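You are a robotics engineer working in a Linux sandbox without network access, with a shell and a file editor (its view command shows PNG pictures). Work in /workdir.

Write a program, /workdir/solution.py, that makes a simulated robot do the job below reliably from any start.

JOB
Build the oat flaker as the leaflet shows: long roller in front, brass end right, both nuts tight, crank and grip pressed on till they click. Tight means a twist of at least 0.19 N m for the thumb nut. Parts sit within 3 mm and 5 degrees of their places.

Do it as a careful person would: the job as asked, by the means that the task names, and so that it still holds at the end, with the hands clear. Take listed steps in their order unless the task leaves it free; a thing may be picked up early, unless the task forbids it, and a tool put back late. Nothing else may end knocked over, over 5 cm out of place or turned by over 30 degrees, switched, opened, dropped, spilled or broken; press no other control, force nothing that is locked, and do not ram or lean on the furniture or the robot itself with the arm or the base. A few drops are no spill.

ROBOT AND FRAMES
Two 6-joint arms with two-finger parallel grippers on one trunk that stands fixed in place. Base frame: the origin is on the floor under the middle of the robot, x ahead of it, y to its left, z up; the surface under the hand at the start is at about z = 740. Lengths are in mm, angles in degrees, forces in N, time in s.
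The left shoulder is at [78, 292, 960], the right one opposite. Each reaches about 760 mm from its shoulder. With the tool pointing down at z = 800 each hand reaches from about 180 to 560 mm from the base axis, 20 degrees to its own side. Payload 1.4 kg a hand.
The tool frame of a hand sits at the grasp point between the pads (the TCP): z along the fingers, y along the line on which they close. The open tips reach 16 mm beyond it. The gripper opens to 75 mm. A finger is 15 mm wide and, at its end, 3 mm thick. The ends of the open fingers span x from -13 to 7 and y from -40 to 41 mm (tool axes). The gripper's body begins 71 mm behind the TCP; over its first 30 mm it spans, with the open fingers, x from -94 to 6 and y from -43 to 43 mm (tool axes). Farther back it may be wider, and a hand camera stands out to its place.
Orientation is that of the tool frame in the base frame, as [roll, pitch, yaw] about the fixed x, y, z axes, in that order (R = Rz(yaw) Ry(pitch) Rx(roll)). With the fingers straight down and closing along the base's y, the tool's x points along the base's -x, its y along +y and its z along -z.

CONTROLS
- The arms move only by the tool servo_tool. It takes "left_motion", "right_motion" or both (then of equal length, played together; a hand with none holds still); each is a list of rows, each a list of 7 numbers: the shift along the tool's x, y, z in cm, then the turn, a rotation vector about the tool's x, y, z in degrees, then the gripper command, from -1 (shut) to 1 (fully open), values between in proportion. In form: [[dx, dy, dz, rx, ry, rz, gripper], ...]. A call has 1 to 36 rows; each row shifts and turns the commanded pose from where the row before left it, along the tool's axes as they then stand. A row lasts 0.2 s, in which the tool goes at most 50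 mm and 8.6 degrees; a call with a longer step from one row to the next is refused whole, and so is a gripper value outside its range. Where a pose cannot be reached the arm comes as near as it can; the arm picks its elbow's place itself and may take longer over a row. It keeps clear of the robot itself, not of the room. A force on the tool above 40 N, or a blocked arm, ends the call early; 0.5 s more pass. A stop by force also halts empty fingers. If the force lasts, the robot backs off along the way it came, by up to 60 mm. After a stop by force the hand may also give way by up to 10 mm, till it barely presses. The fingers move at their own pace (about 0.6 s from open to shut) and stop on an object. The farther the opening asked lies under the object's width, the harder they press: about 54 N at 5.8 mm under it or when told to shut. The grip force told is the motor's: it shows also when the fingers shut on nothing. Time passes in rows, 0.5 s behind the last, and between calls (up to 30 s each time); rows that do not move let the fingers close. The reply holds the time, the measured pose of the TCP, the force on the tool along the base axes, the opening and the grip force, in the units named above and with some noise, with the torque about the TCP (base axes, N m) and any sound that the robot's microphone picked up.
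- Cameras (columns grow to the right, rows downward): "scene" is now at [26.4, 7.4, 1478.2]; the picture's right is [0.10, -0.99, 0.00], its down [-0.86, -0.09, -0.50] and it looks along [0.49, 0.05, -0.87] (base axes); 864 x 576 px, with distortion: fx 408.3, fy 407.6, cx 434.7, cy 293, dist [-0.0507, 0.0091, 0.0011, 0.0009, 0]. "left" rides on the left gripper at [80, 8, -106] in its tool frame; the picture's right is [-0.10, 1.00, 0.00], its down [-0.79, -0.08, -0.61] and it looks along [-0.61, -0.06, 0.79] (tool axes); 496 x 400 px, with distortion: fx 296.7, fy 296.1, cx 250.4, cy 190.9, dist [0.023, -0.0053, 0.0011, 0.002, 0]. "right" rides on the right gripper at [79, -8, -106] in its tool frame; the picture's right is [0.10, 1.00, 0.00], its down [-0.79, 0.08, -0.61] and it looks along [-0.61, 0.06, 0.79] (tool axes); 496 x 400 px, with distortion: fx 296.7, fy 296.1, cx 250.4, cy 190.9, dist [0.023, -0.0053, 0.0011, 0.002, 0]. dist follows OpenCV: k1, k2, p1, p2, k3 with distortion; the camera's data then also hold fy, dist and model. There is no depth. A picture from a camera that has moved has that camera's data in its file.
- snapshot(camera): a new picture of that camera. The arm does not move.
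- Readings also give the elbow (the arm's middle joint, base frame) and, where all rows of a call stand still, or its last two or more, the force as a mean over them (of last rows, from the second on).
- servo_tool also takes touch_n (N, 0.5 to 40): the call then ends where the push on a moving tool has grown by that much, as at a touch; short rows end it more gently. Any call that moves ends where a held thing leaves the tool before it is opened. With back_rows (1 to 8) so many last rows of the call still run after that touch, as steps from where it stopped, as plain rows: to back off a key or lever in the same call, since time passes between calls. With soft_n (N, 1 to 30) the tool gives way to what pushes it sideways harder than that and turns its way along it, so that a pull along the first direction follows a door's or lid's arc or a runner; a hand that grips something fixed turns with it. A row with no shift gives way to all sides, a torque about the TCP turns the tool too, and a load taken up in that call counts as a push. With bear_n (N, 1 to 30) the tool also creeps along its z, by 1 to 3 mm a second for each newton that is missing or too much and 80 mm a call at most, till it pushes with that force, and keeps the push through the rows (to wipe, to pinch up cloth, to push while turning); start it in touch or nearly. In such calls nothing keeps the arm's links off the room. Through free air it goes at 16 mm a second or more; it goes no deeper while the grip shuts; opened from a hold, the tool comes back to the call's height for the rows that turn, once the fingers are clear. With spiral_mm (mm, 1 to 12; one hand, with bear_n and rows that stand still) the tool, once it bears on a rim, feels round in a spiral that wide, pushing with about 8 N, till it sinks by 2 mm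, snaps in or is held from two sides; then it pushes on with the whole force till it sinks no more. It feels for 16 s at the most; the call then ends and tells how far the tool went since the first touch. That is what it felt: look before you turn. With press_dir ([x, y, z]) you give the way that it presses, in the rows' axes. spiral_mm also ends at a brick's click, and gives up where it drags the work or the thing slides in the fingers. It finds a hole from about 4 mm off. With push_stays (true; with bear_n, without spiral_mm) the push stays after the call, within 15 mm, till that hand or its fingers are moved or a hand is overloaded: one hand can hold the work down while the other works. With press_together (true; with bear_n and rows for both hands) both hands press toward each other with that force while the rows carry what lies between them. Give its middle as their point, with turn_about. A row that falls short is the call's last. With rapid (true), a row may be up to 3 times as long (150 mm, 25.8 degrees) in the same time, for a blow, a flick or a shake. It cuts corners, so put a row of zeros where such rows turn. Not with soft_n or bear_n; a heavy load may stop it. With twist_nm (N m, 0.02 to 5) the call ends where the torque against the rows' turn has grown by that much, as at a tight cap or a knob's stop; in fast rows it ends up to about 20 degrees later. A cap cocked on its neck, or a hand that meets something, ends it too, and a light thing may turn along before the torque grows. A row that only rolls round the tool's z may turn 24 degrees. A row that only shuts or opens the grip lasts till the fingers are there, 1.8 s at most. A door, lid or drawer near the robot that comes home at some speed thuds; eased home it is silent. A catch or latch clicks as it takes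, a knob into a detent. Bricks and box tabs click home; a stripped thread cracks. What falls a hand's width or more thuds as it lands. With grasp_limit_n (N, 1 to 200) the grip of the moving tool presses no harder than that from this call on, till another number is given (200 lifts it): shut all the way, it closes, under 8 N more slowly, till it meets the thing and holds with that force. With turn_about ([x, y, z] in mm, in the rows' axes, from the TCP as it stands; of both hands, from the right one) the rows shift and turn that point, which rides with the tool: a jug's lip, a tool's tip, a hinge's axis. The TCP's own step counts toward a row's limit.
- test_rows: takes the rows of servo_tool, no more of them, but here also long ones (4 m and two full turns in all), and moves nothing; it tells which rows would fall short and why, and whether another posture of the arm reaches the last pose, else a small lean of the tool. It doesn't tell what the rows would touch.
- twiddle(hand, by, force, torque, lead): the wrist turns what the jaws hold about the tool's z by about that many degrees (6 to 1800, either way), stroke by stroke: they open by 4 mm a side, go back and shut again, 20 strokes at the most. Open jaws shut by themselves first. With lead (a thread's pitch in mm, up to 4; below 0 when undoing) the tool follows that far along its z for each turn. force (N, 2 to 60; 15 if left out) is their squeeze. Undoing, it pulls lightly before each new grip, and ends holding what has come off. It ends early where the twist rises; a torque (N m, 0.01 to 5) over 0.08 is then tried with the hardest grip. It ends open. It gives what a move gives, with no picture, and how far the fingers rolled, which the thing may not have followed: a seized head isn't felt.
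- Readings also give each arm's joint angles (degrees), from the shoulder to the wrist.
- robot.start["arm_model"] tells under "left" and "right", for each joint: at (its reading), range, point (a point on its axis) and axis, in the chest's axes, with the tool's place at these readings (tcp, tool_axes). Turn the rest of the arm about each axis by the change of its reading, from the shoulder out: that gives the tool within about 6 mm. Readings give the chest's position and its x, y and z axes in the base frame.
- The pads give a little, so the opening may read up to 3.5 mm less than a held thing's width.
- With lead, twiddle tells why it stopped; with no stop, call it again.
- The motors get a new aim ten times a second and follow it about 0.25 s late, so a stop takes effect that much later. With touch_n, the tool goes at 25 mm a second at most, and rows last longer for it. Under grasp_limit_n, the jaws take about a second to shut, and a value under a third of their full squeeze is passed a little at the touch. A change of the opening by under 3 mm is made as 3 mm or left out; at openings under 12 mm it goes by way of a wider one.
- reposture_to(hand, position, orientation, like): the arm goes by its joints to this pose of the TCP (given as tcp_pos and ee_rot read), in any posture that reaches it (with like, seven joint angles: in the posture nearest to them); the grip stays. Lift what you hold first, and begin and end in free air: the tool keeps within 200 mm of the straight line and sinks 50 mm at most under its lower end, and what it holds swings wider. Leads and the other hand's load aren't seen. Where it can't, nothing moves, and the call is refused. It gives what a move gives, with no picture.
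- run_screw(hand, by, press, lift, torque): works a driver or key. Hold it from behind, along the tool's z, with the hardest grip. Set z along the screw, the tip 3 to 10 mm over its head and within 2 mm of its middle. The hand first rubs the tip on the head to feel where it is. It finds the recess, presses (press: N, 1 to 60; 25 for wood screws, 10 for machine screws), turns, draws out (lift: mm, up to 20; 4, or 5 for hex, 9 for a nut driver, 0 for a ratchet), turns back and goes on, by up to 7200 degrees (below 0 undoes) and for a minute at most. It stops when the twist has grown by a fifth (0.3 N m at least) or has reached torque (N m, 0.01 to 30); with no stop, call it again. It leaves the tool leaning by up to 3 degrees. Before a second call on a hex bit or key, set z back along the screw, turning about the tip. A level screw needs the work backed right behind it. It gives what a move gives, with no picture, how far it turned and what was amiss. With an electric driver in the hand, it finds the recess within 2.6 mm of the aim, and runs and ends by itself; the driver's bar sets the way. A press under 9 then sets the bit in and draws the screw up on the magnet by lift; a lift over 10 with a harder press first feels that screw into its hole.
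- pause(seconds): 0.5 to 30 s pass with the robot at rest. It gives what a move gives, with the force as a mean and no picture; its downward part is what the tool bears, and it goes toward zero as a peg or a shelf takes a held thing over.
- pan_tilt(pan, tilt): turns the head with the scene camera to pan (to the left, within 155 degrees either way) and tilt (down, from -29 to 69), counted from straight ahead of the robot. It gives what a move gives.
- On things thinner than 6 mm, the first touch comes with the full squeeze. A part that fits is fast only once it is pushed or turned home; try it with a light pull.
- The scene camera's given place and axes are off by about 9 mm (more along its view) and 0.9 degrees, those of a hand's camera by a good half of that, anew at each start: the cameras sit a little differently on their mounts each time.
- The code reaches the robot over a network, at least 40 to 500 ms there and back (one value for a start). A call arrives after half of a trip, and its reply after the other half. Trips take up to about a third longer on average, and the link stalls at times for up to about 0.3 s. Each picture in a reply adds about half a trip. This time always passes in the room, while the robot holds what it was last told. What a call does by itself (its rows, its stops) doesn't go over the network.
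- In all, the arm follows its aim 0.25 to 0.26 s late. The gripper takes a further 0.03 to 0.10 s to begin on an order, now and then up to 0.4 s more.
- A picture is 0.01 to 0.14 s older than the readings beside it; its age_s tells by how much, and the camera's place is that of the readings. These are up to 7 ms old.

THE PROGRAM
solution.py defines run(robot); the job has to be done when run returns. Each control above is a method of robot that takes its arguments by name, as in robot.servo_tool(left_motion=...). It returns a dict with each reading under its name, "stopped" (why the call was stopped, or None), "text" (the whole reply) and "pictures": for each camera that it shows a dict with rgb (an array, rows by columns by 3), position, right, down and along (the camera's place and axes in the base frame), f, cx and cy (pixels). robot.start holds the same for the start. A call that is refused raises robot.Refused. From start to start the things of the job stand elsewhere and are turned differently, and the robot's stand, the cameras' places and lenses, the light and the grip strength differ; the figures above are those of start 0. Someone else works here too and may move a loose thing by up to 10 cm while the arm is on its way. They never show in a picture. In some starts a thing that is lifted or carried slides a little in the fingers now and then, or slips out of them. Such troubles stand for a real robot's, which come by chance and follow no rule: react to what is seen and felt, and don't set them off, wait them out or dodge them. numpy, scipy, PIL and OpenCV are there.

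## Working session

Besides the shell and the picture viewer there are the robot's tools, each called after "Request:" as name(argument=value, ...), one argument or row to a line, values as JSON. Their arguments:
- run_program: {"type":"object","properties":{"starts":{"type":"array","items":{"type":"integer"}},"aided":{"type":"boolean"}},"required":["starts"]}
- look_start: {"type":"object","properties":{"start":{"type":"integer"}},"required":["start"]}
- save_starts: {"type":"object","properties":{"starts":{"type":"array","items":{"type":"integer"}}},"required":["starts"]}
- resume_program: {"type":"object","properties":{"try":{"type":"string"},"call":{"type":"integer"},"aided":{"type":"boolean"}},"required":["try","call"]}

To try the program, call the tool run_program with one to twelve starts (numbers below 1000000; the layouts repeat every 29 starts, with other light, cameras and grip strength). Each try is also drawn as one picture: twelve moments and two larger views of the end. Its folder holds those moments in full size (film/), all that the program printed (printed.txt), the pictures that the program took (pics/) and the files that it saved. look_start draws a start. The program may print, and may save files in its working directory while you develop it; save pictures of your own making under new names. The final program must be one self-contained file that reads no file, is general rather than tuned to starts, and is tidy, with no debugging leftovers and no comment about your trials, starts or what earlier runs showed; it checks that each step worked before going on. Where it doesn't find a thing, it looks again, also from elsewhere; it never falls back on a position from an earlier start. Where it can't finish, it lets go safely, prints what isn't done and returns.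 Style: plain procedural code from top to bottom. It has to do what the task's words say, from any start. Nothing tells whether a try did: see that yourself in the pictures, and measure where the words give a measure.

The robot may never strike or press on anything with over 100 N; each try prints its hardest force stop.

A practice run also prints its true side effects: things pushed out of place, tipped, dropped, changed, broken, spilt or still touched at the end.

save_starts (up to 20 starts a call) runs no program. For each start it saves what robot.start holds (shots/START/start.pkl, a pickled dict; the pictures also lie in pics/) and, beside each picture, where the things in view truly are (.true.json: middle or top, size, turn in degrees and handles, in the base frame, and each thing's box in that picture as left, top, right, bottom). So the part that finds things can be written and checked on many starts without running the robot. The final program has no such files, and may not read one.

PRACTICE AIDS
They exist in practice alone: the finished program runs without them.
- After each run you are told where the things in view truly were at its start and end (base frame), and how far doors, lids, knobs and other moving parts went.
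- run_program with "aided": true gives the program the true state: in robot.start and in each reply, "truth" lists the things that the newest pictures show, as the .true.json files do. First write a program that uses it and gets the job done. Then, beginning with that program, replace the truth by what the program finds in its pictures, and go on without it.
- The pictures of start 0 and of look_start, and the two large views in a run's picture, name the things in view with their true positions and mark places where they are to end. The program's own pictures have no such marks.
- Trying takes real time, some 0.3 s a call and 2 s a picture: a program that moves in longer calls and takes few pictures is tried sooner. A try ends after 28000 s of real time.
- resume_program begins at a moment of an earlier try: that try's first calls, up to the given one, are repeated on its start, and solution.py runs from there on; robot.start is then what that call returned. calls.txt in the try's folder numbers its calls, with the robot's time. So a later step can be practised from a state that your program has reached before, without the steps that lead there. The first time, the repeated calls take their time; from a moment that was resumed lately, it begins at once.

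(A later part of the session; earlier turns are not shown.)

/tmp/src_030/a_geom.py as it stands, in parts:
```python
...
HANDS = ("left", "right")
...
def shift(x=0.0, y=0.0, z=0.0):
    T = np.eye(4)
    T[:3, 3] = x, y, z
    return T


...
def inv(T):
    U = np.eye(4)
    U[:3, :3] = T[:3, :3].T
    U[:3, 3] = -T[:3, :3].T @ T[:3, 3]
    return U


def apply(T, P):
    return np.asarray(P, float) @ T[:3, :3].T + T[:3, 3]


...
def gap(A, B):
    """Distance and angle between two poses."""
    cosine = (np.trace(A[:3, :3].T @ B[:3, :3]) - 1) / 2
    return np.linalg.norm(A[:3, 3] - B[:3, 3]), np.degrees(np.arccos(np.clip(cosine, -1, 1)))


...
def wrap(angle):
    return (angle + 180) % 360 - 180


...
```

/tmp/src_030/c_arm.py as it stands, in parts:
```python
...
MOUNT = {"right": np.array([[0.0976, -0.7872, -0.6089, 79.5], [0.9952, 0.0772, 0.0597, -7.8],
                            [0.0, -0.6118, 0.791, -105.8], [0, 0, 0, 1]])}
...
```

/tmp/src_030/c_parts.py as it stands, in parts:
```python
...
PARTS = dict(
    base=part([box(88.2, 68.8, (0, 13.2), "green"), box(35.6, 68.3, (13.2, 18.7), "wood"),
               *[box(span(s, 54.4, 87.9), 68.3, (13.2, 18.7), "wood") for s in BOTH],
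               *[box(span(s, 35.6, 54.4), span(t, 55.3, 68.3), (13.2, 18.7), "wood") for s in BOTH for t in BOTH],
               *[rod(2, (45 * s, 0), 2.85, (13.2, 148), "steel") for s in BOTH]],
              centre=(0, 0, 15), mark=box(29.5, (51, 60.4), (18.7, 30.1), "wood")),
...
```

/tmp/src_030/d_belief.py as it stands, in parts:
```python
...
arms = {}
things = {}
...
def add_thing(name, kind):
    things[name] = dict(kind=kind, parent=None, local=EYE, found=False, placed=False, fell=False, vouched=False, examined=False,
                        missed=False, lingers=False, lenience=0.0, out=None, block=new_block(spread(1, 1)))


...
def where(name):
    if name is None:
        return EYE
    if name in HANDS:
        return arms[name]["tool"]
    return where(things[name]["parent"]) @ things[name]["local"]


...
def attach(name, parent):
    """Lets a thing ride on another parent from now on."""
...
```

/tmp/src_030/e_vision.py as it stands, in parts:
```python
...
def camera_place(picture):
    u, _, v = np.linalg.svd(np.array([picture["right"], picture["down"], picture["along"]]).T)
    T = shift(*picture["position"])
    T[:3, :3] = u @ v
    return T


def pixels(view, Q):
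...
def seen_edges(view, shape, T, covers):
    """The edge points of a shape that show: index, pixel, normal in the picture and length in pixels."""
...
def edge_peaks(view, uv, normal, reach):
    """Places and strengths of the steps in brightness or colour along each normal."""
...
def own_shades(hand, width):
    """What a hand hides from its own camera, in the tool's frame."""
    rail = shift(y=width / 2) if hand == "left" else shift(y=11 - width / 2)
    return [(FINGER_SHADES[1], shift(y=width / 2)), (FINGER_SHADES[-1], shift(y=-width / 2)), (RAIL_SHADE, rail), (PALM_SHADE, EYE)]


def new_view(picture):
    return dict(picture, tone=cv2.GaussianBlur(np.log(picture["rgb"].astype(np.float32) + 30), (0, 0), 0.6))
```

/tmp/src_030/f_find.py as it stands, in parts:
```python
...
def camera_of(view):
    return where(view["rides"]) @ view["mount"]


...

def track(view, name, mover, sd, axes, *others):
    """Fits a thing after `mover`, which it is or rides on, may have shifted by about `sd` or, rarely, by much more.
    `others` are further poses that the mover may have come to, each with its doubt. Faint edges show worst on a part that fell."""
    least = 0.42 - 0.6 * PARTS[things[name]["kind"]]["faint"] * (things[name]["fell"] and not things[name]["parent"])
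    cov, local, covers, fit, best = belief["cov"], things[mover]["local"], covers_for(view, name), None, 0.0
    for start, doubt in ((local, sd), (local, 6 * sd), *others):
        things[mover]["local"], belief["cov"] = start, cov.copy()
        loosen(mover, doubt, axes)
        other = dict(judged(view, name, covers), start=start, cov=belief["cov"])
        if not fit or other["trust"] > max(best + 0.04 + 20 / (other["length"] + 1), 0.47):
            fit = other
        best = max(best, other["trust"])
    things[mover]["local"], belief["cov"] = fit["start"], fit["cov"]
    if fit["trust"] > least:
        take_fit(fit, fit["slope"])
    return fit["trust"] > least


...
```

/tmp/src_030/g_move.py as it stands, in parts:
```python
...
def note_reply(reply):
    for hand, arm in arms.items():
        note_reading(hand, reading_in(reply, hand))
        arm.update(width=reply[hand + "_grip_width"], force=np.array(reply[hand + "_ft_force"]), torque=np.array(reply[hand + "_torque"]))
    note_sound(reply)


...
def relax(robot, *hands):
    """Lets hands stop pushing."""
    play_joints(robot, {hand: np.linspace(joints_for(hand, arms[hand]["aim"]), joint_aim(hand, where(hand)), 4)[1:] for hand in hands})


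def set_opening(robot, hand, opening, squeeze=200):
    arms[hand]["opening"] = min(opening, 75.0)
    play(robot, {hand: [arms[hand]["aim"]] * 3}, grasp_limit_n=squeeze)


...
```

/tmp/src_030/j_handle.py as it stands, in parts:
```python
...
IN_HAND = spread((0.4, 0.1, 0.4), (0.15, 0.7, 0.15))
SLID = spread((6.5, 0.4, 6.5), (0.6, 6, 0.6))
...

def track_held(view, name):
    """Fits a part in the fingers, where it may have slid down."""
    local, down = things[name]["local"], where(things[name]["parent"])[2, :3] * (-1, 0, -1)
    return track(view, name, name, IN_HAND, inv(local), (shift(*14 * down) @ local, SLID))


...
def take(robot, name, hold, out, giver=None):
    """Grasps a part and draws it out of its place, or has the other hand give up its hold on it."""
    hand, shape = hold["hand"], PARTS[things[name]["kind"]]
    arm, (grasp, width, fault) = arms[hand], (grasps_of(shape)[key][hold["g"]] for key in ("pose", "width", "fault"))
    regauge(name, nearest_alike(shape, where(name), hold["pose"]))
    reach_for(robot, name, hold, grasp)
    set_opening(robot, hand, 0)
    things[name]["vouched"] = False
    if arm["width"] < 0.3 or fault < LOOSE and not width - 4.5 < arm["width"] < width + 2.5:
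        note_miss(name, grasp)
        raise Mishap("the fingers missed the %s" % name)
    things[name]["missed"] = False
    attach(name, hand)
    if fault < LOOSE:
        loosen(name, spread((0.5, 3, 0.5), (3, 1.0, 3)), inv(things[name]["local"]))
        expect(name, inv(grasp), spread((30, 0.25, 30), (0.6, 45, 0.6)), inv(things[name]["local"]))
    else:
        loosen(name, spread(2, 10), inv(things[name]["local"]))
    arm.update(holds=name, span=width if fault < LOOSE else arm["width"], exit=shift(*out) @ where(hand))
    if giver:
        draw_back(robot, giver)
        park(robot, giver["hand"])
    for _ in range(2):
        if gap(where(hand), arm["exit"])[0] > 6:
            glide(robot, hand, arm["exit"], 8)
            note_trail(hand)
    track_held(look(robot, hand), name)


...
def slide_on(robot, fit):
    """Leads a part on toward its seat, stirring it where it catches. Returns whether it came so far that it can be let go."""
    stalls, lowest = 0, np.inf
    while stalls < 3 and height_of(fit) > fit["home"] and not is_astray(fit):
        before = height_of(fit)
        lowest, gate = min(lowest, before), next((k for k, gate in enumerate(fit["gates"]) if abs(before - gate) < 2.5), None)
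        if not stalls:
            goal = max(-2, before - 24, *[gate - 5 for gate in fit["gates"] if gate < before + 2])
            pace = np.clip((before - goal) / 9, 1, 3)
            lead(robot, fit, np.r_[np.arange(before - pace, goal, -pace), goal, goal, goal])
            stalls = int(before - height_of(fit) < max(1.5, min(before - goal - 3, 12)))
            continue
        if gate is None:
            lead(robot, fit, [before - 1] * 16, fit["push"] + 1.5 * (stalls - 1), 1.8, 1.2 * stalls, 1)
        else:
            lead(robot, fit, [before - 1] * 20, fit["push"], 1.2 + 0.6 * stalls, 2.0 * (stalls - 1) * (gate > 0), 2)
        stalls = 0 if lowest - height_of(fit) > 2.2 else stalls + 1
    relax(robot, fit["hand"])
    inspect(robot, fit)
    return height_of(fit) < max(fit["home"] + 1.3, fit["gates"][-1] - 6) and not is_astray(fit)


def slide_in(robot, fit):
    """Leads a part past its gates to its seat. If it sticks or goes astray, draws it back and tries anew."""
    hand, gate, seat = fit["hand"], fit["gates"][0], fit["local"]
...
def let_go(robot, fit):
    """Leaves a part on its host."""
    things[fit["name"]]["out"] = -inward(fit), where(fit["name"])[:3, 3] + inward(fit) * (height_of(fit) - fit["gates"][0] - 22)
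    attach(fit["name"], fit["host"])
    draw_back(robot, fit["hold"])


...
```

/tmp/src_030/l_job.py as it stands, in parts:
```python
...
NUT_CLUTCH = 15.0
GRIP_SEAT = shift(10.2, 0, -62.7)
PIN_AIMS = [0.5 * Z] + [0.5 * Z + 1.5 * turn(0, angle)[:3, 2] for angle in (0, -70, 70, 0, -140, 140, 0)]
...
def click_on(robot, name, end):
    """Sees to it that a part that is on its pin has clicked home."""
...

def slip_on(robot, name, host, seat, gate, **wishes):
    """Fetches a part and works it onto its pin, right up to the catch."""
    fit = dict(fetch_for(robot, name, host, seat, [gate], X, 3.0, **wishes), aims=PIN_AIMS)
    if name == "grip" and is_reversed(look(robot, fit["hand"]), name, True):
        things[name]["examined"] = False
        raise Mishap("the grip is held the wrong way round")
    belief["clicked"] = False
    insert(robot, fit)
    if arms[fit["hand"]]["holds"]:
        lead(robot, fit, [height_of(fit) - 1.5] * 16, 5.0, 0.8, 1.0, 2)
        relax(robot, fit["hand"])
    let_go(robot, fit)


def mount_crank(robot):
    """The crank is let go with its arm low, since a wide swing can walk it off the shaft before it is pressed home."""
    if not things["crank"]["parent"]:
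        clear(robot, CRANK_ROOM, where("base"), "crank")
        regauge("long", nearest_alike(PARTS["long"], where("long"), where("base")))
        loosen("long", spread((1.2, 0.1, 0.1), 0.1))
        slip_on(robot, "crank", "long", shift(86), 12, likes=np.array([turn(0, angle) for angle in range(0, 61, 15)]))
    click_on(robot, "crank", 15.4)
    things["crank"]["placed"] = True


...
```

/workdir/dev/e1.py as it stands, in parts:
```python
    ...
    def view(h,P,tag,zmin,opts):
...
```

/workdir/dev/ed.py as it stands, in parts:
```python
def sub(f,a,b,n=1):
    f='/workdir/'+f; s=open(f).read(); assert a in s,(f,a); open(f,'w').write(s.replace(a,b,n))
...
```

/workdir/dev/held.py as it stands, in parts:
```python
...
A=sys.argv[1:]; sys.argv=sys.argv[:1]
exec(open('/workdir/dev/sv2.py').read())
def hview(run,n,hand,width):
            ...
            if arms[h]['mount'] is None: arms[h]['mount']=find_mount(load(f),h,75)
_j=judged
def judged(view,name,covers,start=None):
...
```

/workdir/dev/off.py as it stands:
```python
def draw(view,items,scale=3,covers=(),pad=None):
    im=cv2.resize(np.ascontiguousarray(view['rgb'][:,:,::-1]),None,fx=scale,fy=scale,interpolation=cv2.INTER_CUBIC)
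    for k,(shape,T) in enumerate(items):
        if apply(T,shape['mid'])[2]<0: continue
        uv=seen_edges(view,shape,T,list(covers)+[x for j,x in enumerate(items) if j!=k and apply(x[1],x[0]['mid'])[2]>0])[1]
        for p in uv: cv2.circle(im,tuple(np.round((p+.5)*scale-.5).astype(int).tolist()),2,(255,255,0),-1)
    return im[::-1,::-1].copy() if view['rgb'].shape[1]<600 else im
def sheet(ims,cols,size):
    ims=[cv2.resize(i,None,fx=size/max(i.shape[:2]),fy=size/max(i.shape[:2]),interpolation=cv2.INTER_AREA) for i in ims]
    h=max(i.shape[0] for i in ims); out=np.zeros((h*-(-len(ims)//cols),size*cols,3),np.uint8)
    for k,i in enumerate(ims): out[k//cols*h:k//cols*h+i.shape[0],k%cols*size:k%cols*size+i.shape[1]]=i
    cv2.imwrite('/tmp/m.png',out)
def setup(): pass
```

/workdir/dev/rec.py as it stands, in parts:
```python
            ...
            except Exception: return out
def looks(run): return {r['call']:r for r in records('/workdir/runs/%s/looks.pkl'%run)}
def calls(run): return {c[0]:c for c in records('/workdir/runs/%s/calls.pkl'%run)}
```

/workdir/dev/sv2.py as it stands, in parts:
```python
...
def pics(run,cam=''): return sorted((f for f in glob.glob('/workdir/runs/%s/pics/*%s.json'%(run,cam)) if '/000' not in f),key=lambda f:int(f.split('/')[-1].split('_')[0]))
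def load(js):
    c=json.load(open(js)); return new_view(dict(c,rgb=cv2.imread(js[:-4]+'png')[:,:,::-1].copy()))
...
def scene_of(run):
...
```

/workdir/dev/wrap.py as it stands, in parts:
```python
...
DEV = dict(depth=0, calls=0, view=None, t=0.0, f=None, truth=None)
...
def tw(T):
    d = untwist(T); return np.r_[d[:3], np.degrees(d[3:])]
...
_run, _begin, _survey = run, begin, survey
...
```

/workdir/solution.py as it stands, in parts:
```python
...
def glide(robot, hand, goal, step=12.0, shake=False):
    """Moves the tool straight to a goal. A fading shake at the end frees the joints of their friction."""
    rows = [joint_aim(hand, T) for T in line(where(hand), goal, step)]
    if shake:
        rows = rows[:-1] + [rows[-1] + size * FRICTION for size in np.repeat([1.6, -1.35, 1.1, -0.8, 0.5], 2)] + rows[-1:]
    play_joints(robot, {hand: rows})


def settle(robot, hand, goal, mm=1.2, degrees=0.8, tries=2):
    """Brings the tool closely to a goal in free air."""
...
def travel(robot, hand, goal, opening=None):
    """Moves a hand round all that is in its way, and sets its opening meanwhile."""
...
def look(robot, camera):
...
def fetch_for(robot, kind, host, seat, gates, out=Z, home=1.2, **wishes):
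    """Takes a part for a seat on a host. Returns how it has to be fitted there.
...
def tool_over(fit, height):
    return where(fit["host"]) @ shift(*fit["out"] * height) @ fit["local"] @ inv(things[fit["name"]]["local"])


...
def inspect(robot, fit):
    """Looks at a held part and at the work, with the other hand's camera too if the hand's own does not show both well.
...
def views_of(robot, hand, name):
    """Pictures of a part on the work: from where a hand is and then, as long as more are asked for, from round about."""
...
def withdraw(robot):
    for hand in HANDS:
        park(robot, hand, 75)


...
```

View /tmp/m.png

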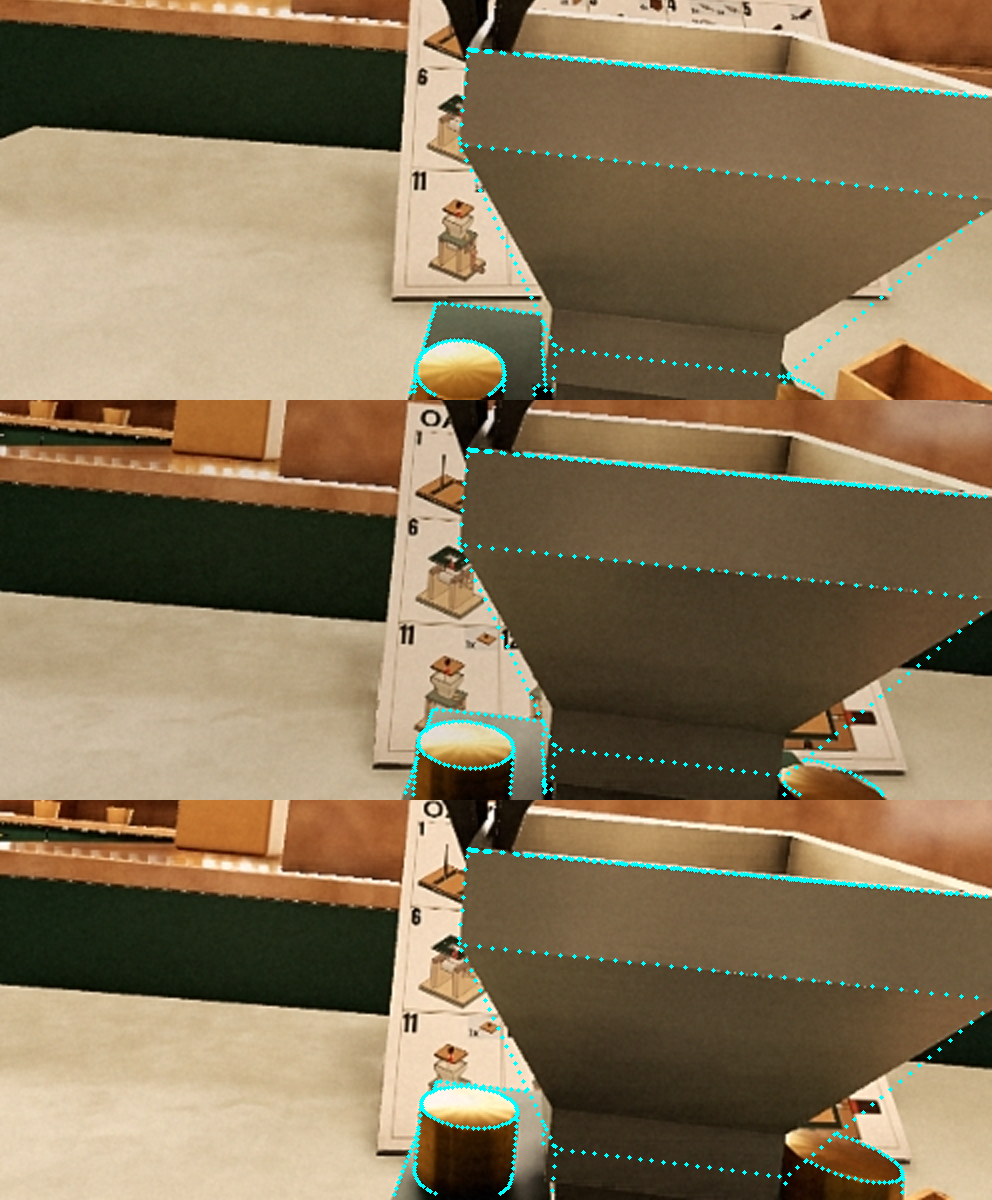

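```bash
cd /workdir && cat dev/wrap.py | cut -c1-260 | head -90; ls runs/028_start196 | head -40 | tr '\n' ' '; grep -n "track_held" runs/028_start196/printed.txt | head -5 | cut -c1-250; sed -n '/def setup/,$p' dev/off.py | head -30 | cut -c1-220
```

```text
# ================= dev wrapper (not part of the final program)
import pickle, time, traceback, base64, zlib, os
np.set_printoptions(precision=1, suppress=True, linewidth=250)
DEV = dict(depth=0, calls=0, view=None, t=0.0, f=None, truth=None)
def log(*a):
    if DEV["f"] is None: DEV["f"] = open("log.txt", "w")
    print("%4d %5.0f %s%s" % (DEV["calls"], DEV["t"], " " * DEV["depth"], " ".join(map(str, a))), file=DEV["f"], flush=True)
def tw(T):
    d = untwist(T); return np.r_[d[:3], np.degrees(d[3:])]
def flush_view():
    v = DEV["view"]
    if v is None: return
    DEV["view"] = None
    try:
        back = inv(camera_of(v))
        rec = dict(call=v["call"], snap=DEV["snaps"], rides=v["rides"], mount=v["mount"], cam=camera_of(v), truth=v["truth"], lens={k: v[k] for k in ("f", "fy", "cx", "cy", "dist")},
                   things={n: (t["kind"], back @ where(n), t["parent"]) for n, t in things.items() if t["found"]},
                   width={h: arms[h]["width"] for h in HANDS}, tool={h: where(h) for h in HANDS}, reading={h: arms[h]["reading"] for h in HANDS})
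        with open("looks.pkl", "ab") as f: pickle.dump(rec, f)
    except Exception: traceback.print_exc()
class Spy:
    def __init__(s, r): s.r = r; s.start = r.start; s.Refused = r.Refused
    def __getattr__(s, k):
        f = getattr(s.r, k)
        def g(**kw):
            flush_view()
            out = f(**kw); DEV["calls"] += 1; DEV["snaps"] = DEV.get("snaps", 0) + (k == "snapshot"); DEV["t"] = out.get("time_s", DEV["t"]); DEV["truth"] = out.get("truth")
            if k not in ("snapshot", "servo_tool") or out.get("stopped") or "out of reach" in out["text"] or out.get("heard"):
                log("CALL", k, {a: b for a, b in kw.items() if "motion" not in a}, "|", " ".join(l for l in out["text"].split("\n") if not l.startswith(("left_", "right_", "chest", "head", "time_s")))[:700])
            if k != "snapshot":
                with open("calls.pkl", "ab") as f2: pickle.dump((DEV["calls"], k, kw, {a: b for a, b in out.items() if a not in ("pictures", "truth")}, {h: arms[h]["aim"] for h in arms}), f2)
            return out
        return g
def short(a):
    if isinstance(a, Spy): return ""
    if isinstance(a, dict) and "rgb" in a: return ""
    if isinstance(a, dict) and "side" in a: return "[%s side%d h%d]" % (a["hand"], a["side"], a["height"])
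    if isinstance(a, dict) and "opening" in a: return "[%s g%d open%.0f cost%.1f way%s]" % (a["hand"], a.get("g", -1), a["opening"], a.get("cost", 0), np.round(a["way"]))
    if isinstance(a, dict) and "host" in a: return "<%s>" % a["name"]
    if isinstance(a, dict) and "merit" in a: return "q%.2f c%.2f m%.2f" % (a["quality"], a.get("colour", 0), a["merit"])
    if isinstance(a, dict): return str({k: round(float(v), 2) for k, v in a.items()}) if all(np.isscalar(v) and not isinstance(v, str) for v in a.values()) else "{..}"
    if isinstance(a, np.ndarray) and a.ndim == 1 and a.size > 3: return "%.0f..%.0f" % (a[0], a[-1])
    if isinstance(a, list) and len(a) > 6 and np.isscalar(a[0]): return "%.0f*%d" % (a[0], len(a))
    if isinstance(a, np.ndarray): return str(np.round(a[:3, 3])) if a.shape == (4, 4) else str(np.round(a)) if a.size < 4 else ""
    if isinstance(a, (list, tuple, set)): return "(" + ",".join(short(x) for x in list(a)[:4]) + ")"
    return "%.1f" % a if isinstance(a, float) else str(a)
def fit_state(fit):
    T = inv(where(fit["host"]) @ fit["local"]) @ where(fit["name"]); R = fit["local"][:3, :3]; d = tw(T); a = arms[fit["hand"]]
    return "off %s rot %s F %s" % (R @ d[:3], R @ d[3:], np.round(a["force"]))
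def trace(name, enter=True):
    f = globals().get(name)
    if f is None: return
    def g(*a, **kw):
        t0 = time.process_time(); args = " ".join(filter(None, map(short, a)))
        if enter: log(name, args); DEV["depth"] += 1
        try: out = f(*a, **kw)
        finally: DEV["depth"] -= enter
        dt = time.process_time() - t0
        fit = [x for x in a if isinstance(x, dict) and "host" in x and things[x["name"]]["parent"] in HANDS]
        if not enter or out is not None or fit: log(name, args if not enter else "", "->", short(out) if out is not None else "", fit_state(fit[0]) if fit else "", "(%.0fs)" % dt if dt > 2 else "")
        return out
    globals()[name] = g
for _n in "survey refresh hunt take set_down move_aside fetch insert let_go check_seated".split() + EXTRA_TRACE: trace(_n)
for _n in "search travel push inspect common_grasp stopover set_opening".split() + EXTRA_LEAF: trace(_n, False)
_look, _track, _confirm = look, track, confirm
def look(robot, camera):
    v = _look(robot, camera); v["call"] = DEV["calls"]; v["truth"] = DEV["truth"]; DEV["view"] = v; return v
def track(view, name, mover, *a, **kw):
    b = inv(camera_of(view)) @ where(name); out = _track(view, name, mover, *a, **kw)
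    log("track", name, out, " ".join(DEV.get("j", [])[-2:]), "moved", tw(inv(b) @ inv(camera_of(view)) @ where(name))); return out
_judged = judged
def judged(*a, **kw):
    f = _judged(*a, **kw); DEV["j"] = DEV.get("j", [])[-1:] + ["m%.2f/q%.2f/L%d/s%.0f" % (f["merit"], f["quality"], f["length"], f.get("strain", 0))]; return f
def confirm(view, names, *a, **kw):
    out = _confirm(view, names, *a, **kw)
    if out: log("confirm", " ".join("%s:%.2f" % (n.replace(" ", ""), m) for n, m in out.items()))
    return out
def after_tight(robot, hand): pass
def save_state(tag):
    pickle.dump(dict(arms=arms, things=things, belief=belief, calls=DEV["calls"]), open("state_%s.pkl" % tag, "wb"))
def load_state(robot):
    s = pickle.loads(zlib.decompress(base64.b85decode(STATE)))
    arms.update(s["arms"]); things.update(s["things"]); belief.update(s["belief"]); DEV["calls"] = s["calls"]; belief.setdefault("clicked", False)
    for a in arms.values(): a.setdefault("exit", None); a.setdefault("trail", np.zeros(6))
    for t in things.values(): t.setdefault("vouched", False)
_run, _begin, _survey = run, begin, survey
def _marked(k, step):
    def g(robot, *a):
calls.txt film film.png pics printed.txt solution.py def setup(): pass
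```

```bash
cd /workdir && export OMP_NUM_THREADS=1 OPENBLAS_NUM_THREADS=1; ls runs/*/looks.pkl | cut -d/ -f2 | cut -c1-3 | uniq -c | tr '\n' ' '; cat > /tmp/e32.py <<'EOF'
exec(open('/workdir/dev/ed.py').read())
sub('src/j_handle.py','''def track_held(view, name):
    """Fits a part in the fingers, where it may have slid down."""
    local, down = things[name]["local"], where(things[name]["parent"])[2, :3] * (-1, 0, -1)
    return track(view, name, name, IN_HAND, inv(local), (shift(*14 * down) @ local, SLID))
''','''def edges_kept(before, view, shape, T):
    """The share of the plain edges along a shape in one picture that are at just the same place in another."""
    _, uv, normal, length = seen_edges(view, shape, T, view["shades"])
    if not len(uv):
        return 0.0
    (old, was), (new, now) = (edge_peaks(picture, uv, normal, 3) for picture in (before, view))
    old, weight = np.take_along_axis(old, was.argmax(1)[:, None], 1), length * (was.max(1) > 0.7)
    return ((np.abs(new - old) < 0.7) & (now > 0.3)).any(1) @ weight / (weight.sum() + 10)


def track_held(view, name):
    """Fits a part in the fingers, where it may have slid down. That is hard to believe if the hand's camera shows it as before."""
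    thing = things[name]
    local, down = thing["local"], where(thing["parent"])[2, :3] * (-1, 0, -1)
    if view["rides"] == thing["parent"]:
        kept = edges_kept(thing["picture"], view, PARTS[thing["kind"]], inv(view["mount"]) @ local) if thing["picture"] else 0.0
        thing.update(picture=dict(tone=view["tone"]), steady=kept > 0.6)
    return track(view, name, name, IN_HAND, inv(local), (shift(*14 * down) @ local, SLID), margin=0.2 if thing["steady"] else 0.04)
''')
sub('src/j_handle.py','''    things[name]["missed"] = False
    attach(name, hand)''','''    things[name].update(missed=False, picture=None)
    attach(name, hand)''')
sub('src/f_find.py','def track(view, name, mover, sd, axes, *others):','def track(view, name, mover, sd, axes, *others, margin=0.04):')
sub('src/f_find.py','max(best + 0.04 + 20 /','max(best + margin + 20 /')
sub('src/d_belief.py','lenience=0.0, out=None, block','lenience=0.0, out=None, picture=None, steady=False, block')
EOF
python3 /tmp/e32.py; cat > dev/still.py <<'EOF'
import sys
A=sys.argv[1:]; sys.argv=sys.argv[:1]
exec(open('/workdir/dev/sv2.py').read())
def looks(run):
    f=open('/workdir/runs/%s/looks.pkl'%run,'rb'); out=[]
    while True:
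        try: out.append(pickle.load(f))
        except EOFError: return out
def pairs(run):
    P=pics(run); last={}
    for r in looks(run):
        h=r['rides']
        if h not in HANDS or r['snap']>len(P): continue
        held=[(n,t) for n,t in r['things'].items() if t[2]==h]
        js=P[r['snap']-1]
        if not held or h not in js: last.pop(h,None); continue
        n,(kind,T,_)=held[0]
        if h in last and last[h][0]==n: yield n,kind,h,last[h][1],last[h][2],js,T,r
        last[h]=(n,js,T)
if A:
  rows=[]
  for run in A[1:]:
    for n,kind,h,j0,T0,j1,T1,r in pairs(run):
        v0,v1=load(j0),load(j1); v1['shades']=[(shape,inv(r['mount'])@T) for shape,T in own_shades(h,r['width'][h]+1.5)]
        sh=PARTS[kind]; k=edges_kept(v0,v1,sh,T0)
        i,uv,nr,L=seen_edges(v1,sh,T0,v1['shades'])
        px=np.sqrt((((pixels(v1,apply(T1,sh['edge'][i,:3]))-uv)*nr).sum(1)**2).mean()) if len(i) else 0
        rows.append((run,kind,j0,j1,k,px,gap(T0,T1),T0,T1,v1['shades']))
  pickle.dump([r[:9] for r in rows],open(A[0],'wb'))
EOF
R=($(ls runs/02[3-7]*/looks.pkl | cut -d/ -f2)); echo ${#R[@]}; H=$((${#R[@]}/2)); timeout 150 python3 dev/still.py /tmp/st1.pkl ${R[@]:0:$H} & timeout 150 python3 dev/still.py /tmp/st2.pkl ${R[@]:$H}; wait; cat > /tmp/st_show.py <<'EOF'
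import pickle,numpy as np
R=pickle.load(open('/tmp/st1.pkl','rb'))+pickle.load(open('/tmp/st2.pkl','rb'))
for kind in sorted({r[1] for r in R}):
    k=np.array([r[4] for r in R if r[1]==kind and r[5]<1.5]); print(kind,len(k),np.percentile(k,[2,10,25,50,75]).round(2))
big=sorted([r for r in R if r[5]>3],key=lambda r:-r[4]); print(len(big))
for r in big[:36]: print(r[0],r[1],r[2].split('/')[-1],r[3].split('/')[-1],'kept %.2f px %.1f'%(r[4],r[5]),np.round(r[6],1))
EOF
python3 /tmp/st_show.py
```

```text
      1 010       2 011       1 012      12 013       1 014       1 015       1 017       1 018       1 019       8 020      12 021      12 022      12 023      12 024      12 025      12 026 48
bearing 147 [0.54 0.67 0.78 0.85 0.9 ]
box 84 [0.52 0.57 0.88 0.95 0.98]
cheek 64 [0.49 0.81 0.85 0.92 0.96]
crank 48 [0.53 0.67 0.77 0.87 0.93]
deck 45 [0.63 0.74 0.81 0.87 0.94]
grip 139 [0.53 0.74 0.81 0.87 0.91]
hopper 50 [0.33 0.66 0.84 0.92 0.95]
keeper 75 [0.65 0.71 0.8  0.85 0.9 ]
lid 39 [0.63 0.69 0.75 0.84 0.88]
long 44 [0.62 0.65 0.7  0.85 0.88]
nut 91 [0.52 0.71 0.77 0.82 0.89]
short 44 [0.43 0.47 0.67 0.8  0.86]
11
026_start145 lid 998_right.json 1001_right.json kept 0.87 px 15.4 [6.2 1.1]
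026_start148 keeper 498_left.json 501_left.json kept 0.86 px 75.8 [  0.4 179.5]
026_start168 crank 796_right.json 798_right.json kept 0.73 px 3.0 [3.7 4.9]
026_start153 lid 997_right.json 999_right.json kept 0.73 px 6.8 [5.8 0.9]
026_start145 cheek 133_left.json 135_left.json kept 0.54 px 6.9 [5.  0.8]
026_start145 lid 1001_right.json 1003_right.json kept 0.44 px 14.7 [6.3 1.4]
026_start157 short 396_left.json 399_left.json kept 0.39 px 3.2 [0.4 3.7]
026_start157 hopper 1052_right.json 1054_right.json kept 0.22 px 5.2 [3.7 2.4]
026_start152 deck 519_right.json 521_right.json kept 0.17 px 9.4 [4.8 1.7]
026_start148 hopper 1149_right.json 1151_right.json kept 0.14 px 3.4 [2.1 0.7]
026_start148 box 1200_right.json 1202_right.json kept 0.13 px 10.0 [5.  0.9]
```

```bash
cd /workdir && export OMP_NUM_THREADS=1 OPENBLAS_NUM_THREADS=1; cp /tmp/src_030/*.py src/; cat > /tmp/e33.py <<'EOF'
exec(open('/workdir/dev/ed.py').read())
sub('src/j_handle.py','''    local, down = things[name]["local"], where(things[name]["parent"])[2, :3] * (-1, 0, -1)
    return track''','''    thing = things[name]
    local, down = thing["local"], where(thing["parent"])[2, :3] * (-1, 0, -1)
    if view["rides"] == thing["parent"]:
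        thing["views"] = thing["views"][-1:] + [view]
    return track''')
sub('src/j_handle.py','''    things[name]["missed"] = False
    attach(name, hand)''','''    things[name].update(missed=False, views=[])
    attach(name, hand)''')
sub('src/f_find.py','def track(view, name, mover, sd, axes, *others):','''def has_stayed(name, pose):
    """Whether the edges that a held part's slide to this pose would shift have stayed put in its hand's last two pictures."""
    thing, shape = things[name], PARTS[things[name]["kind"]]
    if thing["parent"] not in HANDS or len(thing["views"]) < 2:
        return False
    view = thing["views"][-1]
    back = inv(camera_of(view))
    index, uv, normal, length = seen_edges(view, shape, back @ where(name), view["shades"])
    if not len(index):
        return False
    (old, was), (new, now) = (edge_peaks(picture, uv, normal, 3) for picture in thing["views"])
    kept = ((np.abs(new - np.take_along_axis(old, was.argmax(1)[:, None], 1)) < 0.7) & (now > 0.3)).any(1)
    shifted = np.abs(((pixels(view, apply(back @ pose, shape["edge"][index, :3])) - uv) * normal).sum(1)) > 2
    weight = length * shifted * (was.max(1) > 0.7)
    log("KEPT", name, "%.2f of %.0f" % (kept @ weight / (weight.sum() + 10), weight.sum()))
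    return kept @ weight > 0.5 * weight.sum() + 5


def track(view, name, mover, sd, axes, *others):''')
sub('src/f_find.py','''        if not fit or other["trust"] > max(best + 0.04 + 20 / (other["length"] + 1), 0.47):
            fit = other
''','''        gain = other["trust"] - max(best + 0.04 + 20 / (other["length"] + 1), 0.47)
        if not fit or gain > 0.16 or gain > 0 and not has_stayed(name, camera_of(view) @ other["pose"]):
            fit = other
''')
sub('src/d_belief.py','lenience=0.0, out=None, block','lenience=0.0, out=None, views=[], block')
EOF
python3 /tmp/e33.py; sed -n '/^def track(/,/^def members_of/p' src/f_find.py
```

```text
def track(view, name, mover, sd, axes, *others):
    """Fits a thing after `mover`, which it is or rides on, may have shifted by about `sd` or, rarely, by much more.
    `others` are further poses that the mover may have come to, each with its doubt. Faint edges show worst on a part that fell."""
    least = 0.42 - 0.6 * PARTS[things[name]["kind"]]["faint"] * (things[name]["fell"] and not things[name]["parent"])
    cov, local, covers, fit, best = belief["cov"], things[mover]["local"], covers_for(view, name), None, 0.0
    for start, doubt in ((local, sd), (local, 6 * sd), *others):
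        things[mover]["local"], belief["cov"] = start, cov.copy()
        loosen(mover, doubt, axes)
        other = dict(judged(view, name, covers), start=start, cov=belief["cov"])
        gain = other["trust"] - max(best + 0.04 + 20 / (other["length"] + 1), 0.47)
        if not fit or gain > 0.16 or gain > 0 and not has_stayed(name, camera_of(view) @ other["pose"]):
            fit = other
        best = max(best, other["trust"])
    things[mover]["local"], belief["cov"] = fit["start"], fit["cov"]
    if fit["trust"] > least:
        take_fit(fit, fit["slope"])
    return fit["trust"] > least


def members_of(root):
```

```bash
cd /workdir && export OMP_NUM_THREADS=1 OPENBLAS_NUM_THREADS=1; cat > /tmp/e34.py <<'EOF'
exec(open('/workdir/dev/ed.py').read())
sub('src/f_find.py','''def has_stayed(name, pose):
    """Whether the edges that a held part's slide to this pose would shift have stayed put in its hand's last two pictures."""''','''def has_stayed(name, local, pose):
    """Whether the edges that a held part's slide from `local` to a pose would shift have stayed put in its hand's last two pictures."""''')
sub('src/f_find.py','seen_edges(view, shape, back @ where(name), view["shades"])\n    if not len(index):\n        return False','seen_edges(view, shape, inv(view["mount"]) @ local, view["shades"])\n    if not len(index):\n        return False')
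sub('src/f_find.py','''    view = thing["views"][-1]
    back = inv(camera_of(view))
''','''    view = thing["views"][-1]
''')
sub('src/f_find.py','apply(back @ pose, shape["edge"][index, :3])) - uv)','apply(inv(camera_of(view)) @ pose, shape["edge"][index, :3])) - uv)')
sub('src/f_find.py','has_stayed(name, camera_of','has_stayed(name, local, camera_of')
EOF
python3 /tmp/e34.py; sed -i "s/^_j=judged/log=lambda *a: print('    ',*a)\n_j=judged/" dev/held.py; (python3 dev/held.py 030_start268 lid right 21.8 1029 1031 1034 1036 1038 1042 | grep -v " q 0" > /tmp/o1.txt &  python3 dev/held.py 030_start277 hopper right 3 1013 1015 1018 1022 | grep -v " q 0"; wait; cat /tmp/o1.txt); cat > /tmp/st2.py <<'EOF'
import sys
exec(open('/workdir/dev/sv2.py').read())
R=pickle.load(open('/tmp/st1.pkl','rb'))+pickle.load(open('/tmp/st2.pkl','rb'))
scene_of('030_start268'); got=[]
log=lambda *a: got.append(a[2])
def test(kind,h,v0,v1,T0,T1):
    n=[m for m in things if things[m]['kind']==kind][0]
    for v in (v0,v1): v.update(rides=h,mount=MOUNT[h],shades=[(s,inv(MOUNT[h])@T) for s,T in own_shades(h,W[kind])])
    things[n].update(parent=h,local=MOUNT[h]@T0,views=[v0,v1])
    return has_stayed(n,MOUNT[h]@T0,camera_of(v1)@T1)
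W=dict(bearing=25,box=4,cheek=18,crank=15,deck=37,grip=21,hopper=3,keeper=18,lid=22,long=36,nut=24,short=36)
for run,kind,j0,j1,k,px,g,T0,T1 in R:
    if px>2.3 and g[1]<90: h='left' if 'left' in j0 else 'right'; print(run,kind,j1.split('/')[-1],np.round(g,1),test(kind,h,load(j0),load(j1),T0,T1),got[-1])
res={}; rng=np.random.default_rng(0)
for run,kind,j0,j1,k,px,g,T0,T1 in R[::2]:
    if px>1.5: continue
    h='left' if 'left' in j0 else 'right'; v0,v1=load(j0),load(j1)
    tool=camera_place(v1)@inv(MOUNT[h]); down=tool[2,:3]*(-1,0,-1)
    T2=inv(MOUNT[h])@shift(*rng.uniform(4,14)*down)@MOUNT[h]@T0
    i=seen_edges(v1,PARTS[kind],T0,[])[0]
    if len(i)<8: continue
    P=PARTS[kind]['edge'][i,:3]; H=cv2.estimateAffine2D(pixels(v1,apply(T0,P)),pixels(v1,apply(T2,P)))[0]
    v2=new_view(dict(v1,rgb=cv2.warpAffine(v1['rgb'],H,v1['rgb'].shape[1::-1],borderMode=cv2.BORDER_REPLICATE)))
    res.setdefault(kind,[]).append((test(kind,h,v0,v1,T0,T2),test(kind,h,v0,v2,T0,T2)))
for kind in res: print(kind,len(res[kind]),'vetoed false / true slides',np.mean(res[kind],0).round(2))
EOF
python3 /tmp/st2.py
```

```text
grasp 60 0.5337950715750858 [ 0.44 -0.29 -0.6   0.18 -0.36 -0.16]
1013 True [ 0.48 -0.38 -0.62  0.17 -0.38 -0.13]
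     KEPT hopper 0.90 of 834
1015 True [ 0.61  0.76 -1.33  1.15 -0.4   0.02]
1018 True [ 0.7   0.7  -1.43  1.19 -0.44  0.09]
1022 True [ 0.83  0.6  -1.47  1.17 -0.51  0.11]
grasp 120 0.6095249902579439 [ 0.69 -0.17 -0.77 -0.05 -0.38  0.73]
1029 True [ 0.73 -0.25 -0.8  -0.07 -0.39  0.66]
1031 False [ 0.73 -0.25 -0.8  -0.07 -0.39  0.66]
1034 True [ 0.54 -0.1  -0.75  0.2  -0.21  0.67]
     KEPT lid 0.97 of 661
     KEPT lid 0.96 of 727
1036 True [ 0.74 -0.4  -0.85 -0.46 -1.    0.9 ]
     KEPT lid 0.98 of 813
1038 True [ 1.03 -0.66 -0.96 -0.75 -1.37  1.01]
     KEPT lid 0.84 of 351
1042 False [ 1.03 -0.66 -0.96 -0.75 -1.37  1.01]
026_start145 cheek 135_left.json [5.  0.8] False 0.37 of 318
026_start145 lid 1001_right.json [6.2 1.1] True 0.86 of 1027
026_start145 lid 1003_right.json [6.3 1.4] False 0.46 of 1043
026_start148 hopper 1151_right.json [2.1 0.7] False 0.11 of 1537
026_start148 box 1202_right.json [5.  0.9] False 0.06 of 957
026_start150 crank 840_right.json [4.2 1.2] True 0.83 of 56
026_start152 deck 521_right.json [4.8 1.7] False 0.16 of 1271
026_start153 lid 999_right.json [5.8 0.9] True 0.85 of 475
026_start156 crank 734_right.json [5.  1.7] True 0.54 of 75
026_start157 short 399_left.json [0.4 3.7] False 0.35 of 219
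026_start157 hopper 1054_right.json [3.7 2.4] False 0.00 of 605
026_start168 crank 798_right.json [3.7 4.9] True 0.91 of 298
bearing 71 vetoed false / true slides [0.97 0.  ]
nut 48 vetoed false / true slides [1. 0.]
cheek 34 vetoed false / true slides [0.94 0.  ]
short 23 vetoed false / true slides [0.87 0.  ]
long 21 vetoed false / true slides [1. 0.]
keeper 34 vetoed false / true slides [1. 0.]
deck 24 vetoed false / true slides [1. 0.]
grip 71 vetoed false / true slides [0.97 0.01]
crank 24 vetoed false / true slides [0.96 0.  ]
hopper 24 vetoed false / true slides [1. 0.]
lid 18 vetoed false / true slides [1. 0.]
box 43 vetoed false / true slides [0.93 0.  ]
```

```bash
cd /workdir && export OMP_NUM_THREADS=1 OPENBLAS_NUM_THREADS=1; sed -n '90,130p' dev/wrap.py | cut -c1-200; cat > /tmp/e35.py <<'EOF'
exec(open('/workdir/dev/ed.py').read())
sub('src/d_belief.py','lenience=0.0, out=None, views=[], block','lenience=0.0, out=None, block')
sub('src/j_handle.py','''    things[name].update(missed=False, views=[])
''','''    things[name]["missed"] = False
''')
sub('src/j_handle.py','arm.update(holds=name, span=','arm.update(holds=name, views=[], span=')
sub('src/j_handle.py','''    thing = things[name]
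    local, down = thing["local"], where(thing["parent"])[2, :3] * (-1, 0, -1)
    if view["rides"] == thing["parent"]:
        thing["views"] = thing["views"][-1:] + [view]
''','''    hand, local = things[name]["parent"], things[name]["local"]
    down = where(hand)[2, :3] * (-1, 0, -1)
    if view["rides"] == hand:
        arms[hand]["views"] = arms[hand]["views"][-1:] + [view]
''')
sub('src/f_find.py','''    thing, shape = things[name], PARTS[things[name]["kind"]]
    if thing["parent"] not in HANDS or len(thing["views"]) < 2:
        return False
    view = thing["views"][-1]
''','''    hand, shape = things[name]["parent"], PARTS[things[name]["kind"]]
    if hand not in HANDS or len(arms[hand]["views"]) < 2:
        return False
    before, view = arms[hand]["views"]
''')
sub('src/f_find.py','for picture in thing["views"])','for picture in (before, view))')
sub('src/f_find.py','gain > 0.16 or','gain > 0.2 or')
sub('src/l_job.py','''def slip_on(robot''','''def swing_out(robot, hand):
    """Lets the crank swing down between barely parted fingers, which keep its hub on the shaft, and then stills it."""
    set_opening(robot, hand, arms[hand]["span"] + 4)
    note_reply(robot.pause(seconds=5))
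    set_opening(robot, hand, 0)


def slip_on(robot''')
sub('src/l_job.py','''        relax(robot, fit["hand"])
    let_go(robot, fit)


def mount_crank''','''        relax(robot, fit["hand"])
        if name == "crank" and arms[fit["hand"]]["span"] == HUB_LENGTH:
            swing_out(robot, fit["hand"])
    let_go(robot, fit)


def mount_crank''')
sub('src/l_job.py','GRIP_SEAT = ','HUB_LENGTH = 15.4\nGRIP_SEAT = ')
sub('src/l_job.py','click_on(robot, "crank", 15.4)','click_on(robot, "crank", HUB_LENGTH)')
sub('dev/wrap.py','pickle.dump(dict(arms=arms, things','pickle.dump(dict(arms={h: dict(a, views=[]) for h, a in arms.items()}, things')
EOF
python3 /tmp/e35.py; grep -n "track_held" src/*.py
```

```text
    def g(robot, *a):
        if not FIRST <= k <= LAST: return
        log("==== STEP", k, STEPS[k][0]); t0 = time.time()
        try: step(robot, *a)
        except Exception as e:
            if not isinstance(e, (Mishap, robot.Refused)): log(traceback.format_exc()); print(traceback.format_exc()[-300:])
            log("MISHAP", e); DEV["mis", k] = DEV.get(("mis", k), 0) + 1
            if DEV["mis", k] > (int(MOST) if "did not click" not in str(e) else 0):
                raise RuntimeError("too many mishaps: %s" % e)
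            raise Mishap(str(e))
        log("==== DONE", k, "%.0fs" % (time.time() - t0)); save_state("%02d" % (k + 1)); DEV["done"] = k
    return g
def run(robot):
    global begin, survey, STEPS
    robot = Spy(robot); t0 = time.time()
    if STATE: begin, survey = load_state, lambda robot: None
    else:
        def survey(robot): _survey(robot); save_state("00")
    ALL = [(s[0], _marked(k, s[1]), *s[2:]) for k, s in enumerate(STEPS)]
    names = STEPS
    class Part(list):
        def __iter__(s): return iter(ALL[FIRST:LAST + 1])
    STEPS = Part(names)
    try: (AFTER or _run)(robot)
    except Exception:
        log(traceback.format_exc()); print(traceback.format_exc()[-500:])
    flush_view(); save_state("end")
    print("last step done", DEV.get("done"), "calls", DEV["calls"], "real %.0f cpu %.0f sim %.0f" % (time.time() - t0, time.process_time(), DEV["t"]))
src/j_handle.py:10:def track_held(view, name):
src/j_handle.py:141:    track_held(look(robot, hand), name)
src/j_handle.py:153:    track_held(view, name)
src/j_handle.py:183:        if not track_held(look(robot, giver["hand"]), name):
src/j_handle.py:328:    held, work = track_held(view, name), track_loose(view, "base")
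src/j_handle.py:334:        held |= track_held(view, name)
```

```bash
cd /workdir && cat > /tmp/after_lid.py <<'EOF'

_swing_out = swing_out
def swing_out(robot, hand):
    log("SWINGOUT before", tw(inv(where("base")) @ where("crank")), arms[hand]["width"])
    _swing_out(robot, hand)
    look(robot, hand)
    log("SWINGOUT after", arms[hand]["width"], DEV["snaps"])
def AFTER(robot):
    _run(robot)
    seat = shift(z=80.5)
    for k, off in enumerate((None, (5, -6), (-4, 0), (0, 4))):
        hand = "right"
        if off:
            things["lid"]["placed"] = False
            fit = fetch_for(robot, "lid", "hopper", seat, [7.5]); hand = fit["hand"]
            fit["local"] = shift(*off, 7.5) @ fit["local"]
            travel(robot, hand, tool_over(fit, 22)); inspect(robot, fit); settle(robot, hand, tool_over(fit, 6)); glide(robot, hand, tool_over(fit, -2), 2)
            let_go(robot, fit)
        left = things["lid"]["local"]
        for j, view in enumerate(views_of(robot, hand, "lid")):
            v = {a: b for a, b in view.items() if isinstance(a, str) and a not in ("colours", "tone")}
            pickle.dump(dict(view=v, off=off, arms={h: dict(a, views=[]) for h, a in arms.items()}, things=things, belief=belief), open("lid_%d_%d.pkl" % (k, j), "wb"))
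        withdraw(robot)
EOF
AFTER=/tmp/after_lid.py python3 dev/build.py dev 17; python3 - <<'EOF'
ns={}; exec(open('/workdir/solution.py').read(),ns); print([(k,s[0]) for k,s in enumerate(ns['STEPS'])][-5:])
EOF
```

```text
[(14, 'crank'), (15, 'grip'), (16, 'hopper'), (17, 'lid'), (18, 'box')]
```

Request:
run_program(
  starts=[273],
)

```text
start 273: the program ran to its end; ended at 3026 s after 1257 calls; force stops 0; side effects: none; picture: runs/031_start273/film.png
truly, at the start (base frame, mm): flaker base middle [539.0, 134.0, 815.0], turned -85.0 degrees; flaker cheek middle [609.0, 273.0, 792.0], turned -90.0 degrees; bearing keeper middle [568.0, 427.0, 752.0], turned -117.0 degrees; bronze bearing middle [320.0, -109.0, 755.0], turned -108.0 degrees; bronze bearing middle [411.0, 203.0, 755.0], turned -59.0 degrees; flaker cheek middle [607.0, 308.0, 792.0], turned -92.0 degrees; bearing keeper middle [671.0, 491.0, 752.0], turned 16.0 degrees; bronze bearing middle [423.0, 148.0, 755.0], turned -75.0 degrees; bronze bearing middle [410.0, 37.0, 755.0], turned -176.0 degrees; long roller middle [381.0, 357.0, 768.0], turned 180.0 degrees; short roller middle [451.0, 370.0, 768.0], turned 180.0 degrees; flaker deck middle [570.0, -75.0, 744.0], turned -87.0 degrees; flaker hopper middle [784.0, -189.0, 784.0], turned 151.0 degrees; flaker hopper lid middle [507.0, -309.0, 757.0], turned -109.0 degrees; flake box middle [429.0, -124.0, 762.0], turned -86.0 degrees; thumb nut middle [338.0, 97.0, 748.0], turned -179.0 degrees
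truly, at the end (base frame, mm): flaker base middle [393.0, 47.0, 815.0], turned -92.0 degrees; flaker cheek middle [395.0, 93.0, 806.0], turned -92.0 degrees; bearing keeper middle [395.0, 92.0, 858.0], turned -92.0 degrees; bronze bearing middle [414.0, 92.0, 844.0], turned -92.0 degrees; flaker cheek middle [391.0, 3.0, 806.0], turned -92.0 degrees; bearing keeper middle [392.0, 2.0, 858.0], turned -92.0 degrees; bronze bearing middle [377.0, 94.0, 844.0], turned 88.0 degrees; long roller middle [375.0, 37.0, 841.0], turned -2.0 degrees; short roller middle [412.0, 48.0, 841.0], turned -2.0 degrees; flaker deck middle [393.0, 47.0, 875.0], turned -92.0 degrees; flaker hopper middle [393.0, 48.0, 915.0], turned -92.0 degrees; flaker hopper lid middle [393.0, 48.0, 969.0], turned -92.0 degrees; flake box middle [412.0, -446.0, 762.0], turned -150.0 degrees; thumb nut middle [395.0, 92.0, 887.0], turned 169.0 degrees; thumb nut middle [392.0, 2.0, 887.0], turned 50.0 degrees; crank arm middle [373.0, -50.0, 811.0], turned -2.0 degrees
bearing: the bearing 4 was not where it had been seen
keeper: the keeper 2 was not where it had been seen
nut 1: tight, at a twist of 0.34 N m
nut 2: tight, at a twist of 0.35 N m
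crank: clicked home
grip: clicked home
hopper: the hopper was not where it had been seen
hopper: the hopper has to be taken another way
hopper: the hopper was not where it had been seen
lid: stopped in row 4 (right hand): the held thing left the tool; the commanded pose is now the measured one
done
last step done 17 calls 1257 real 4279 cpu 365 sim 3026
```

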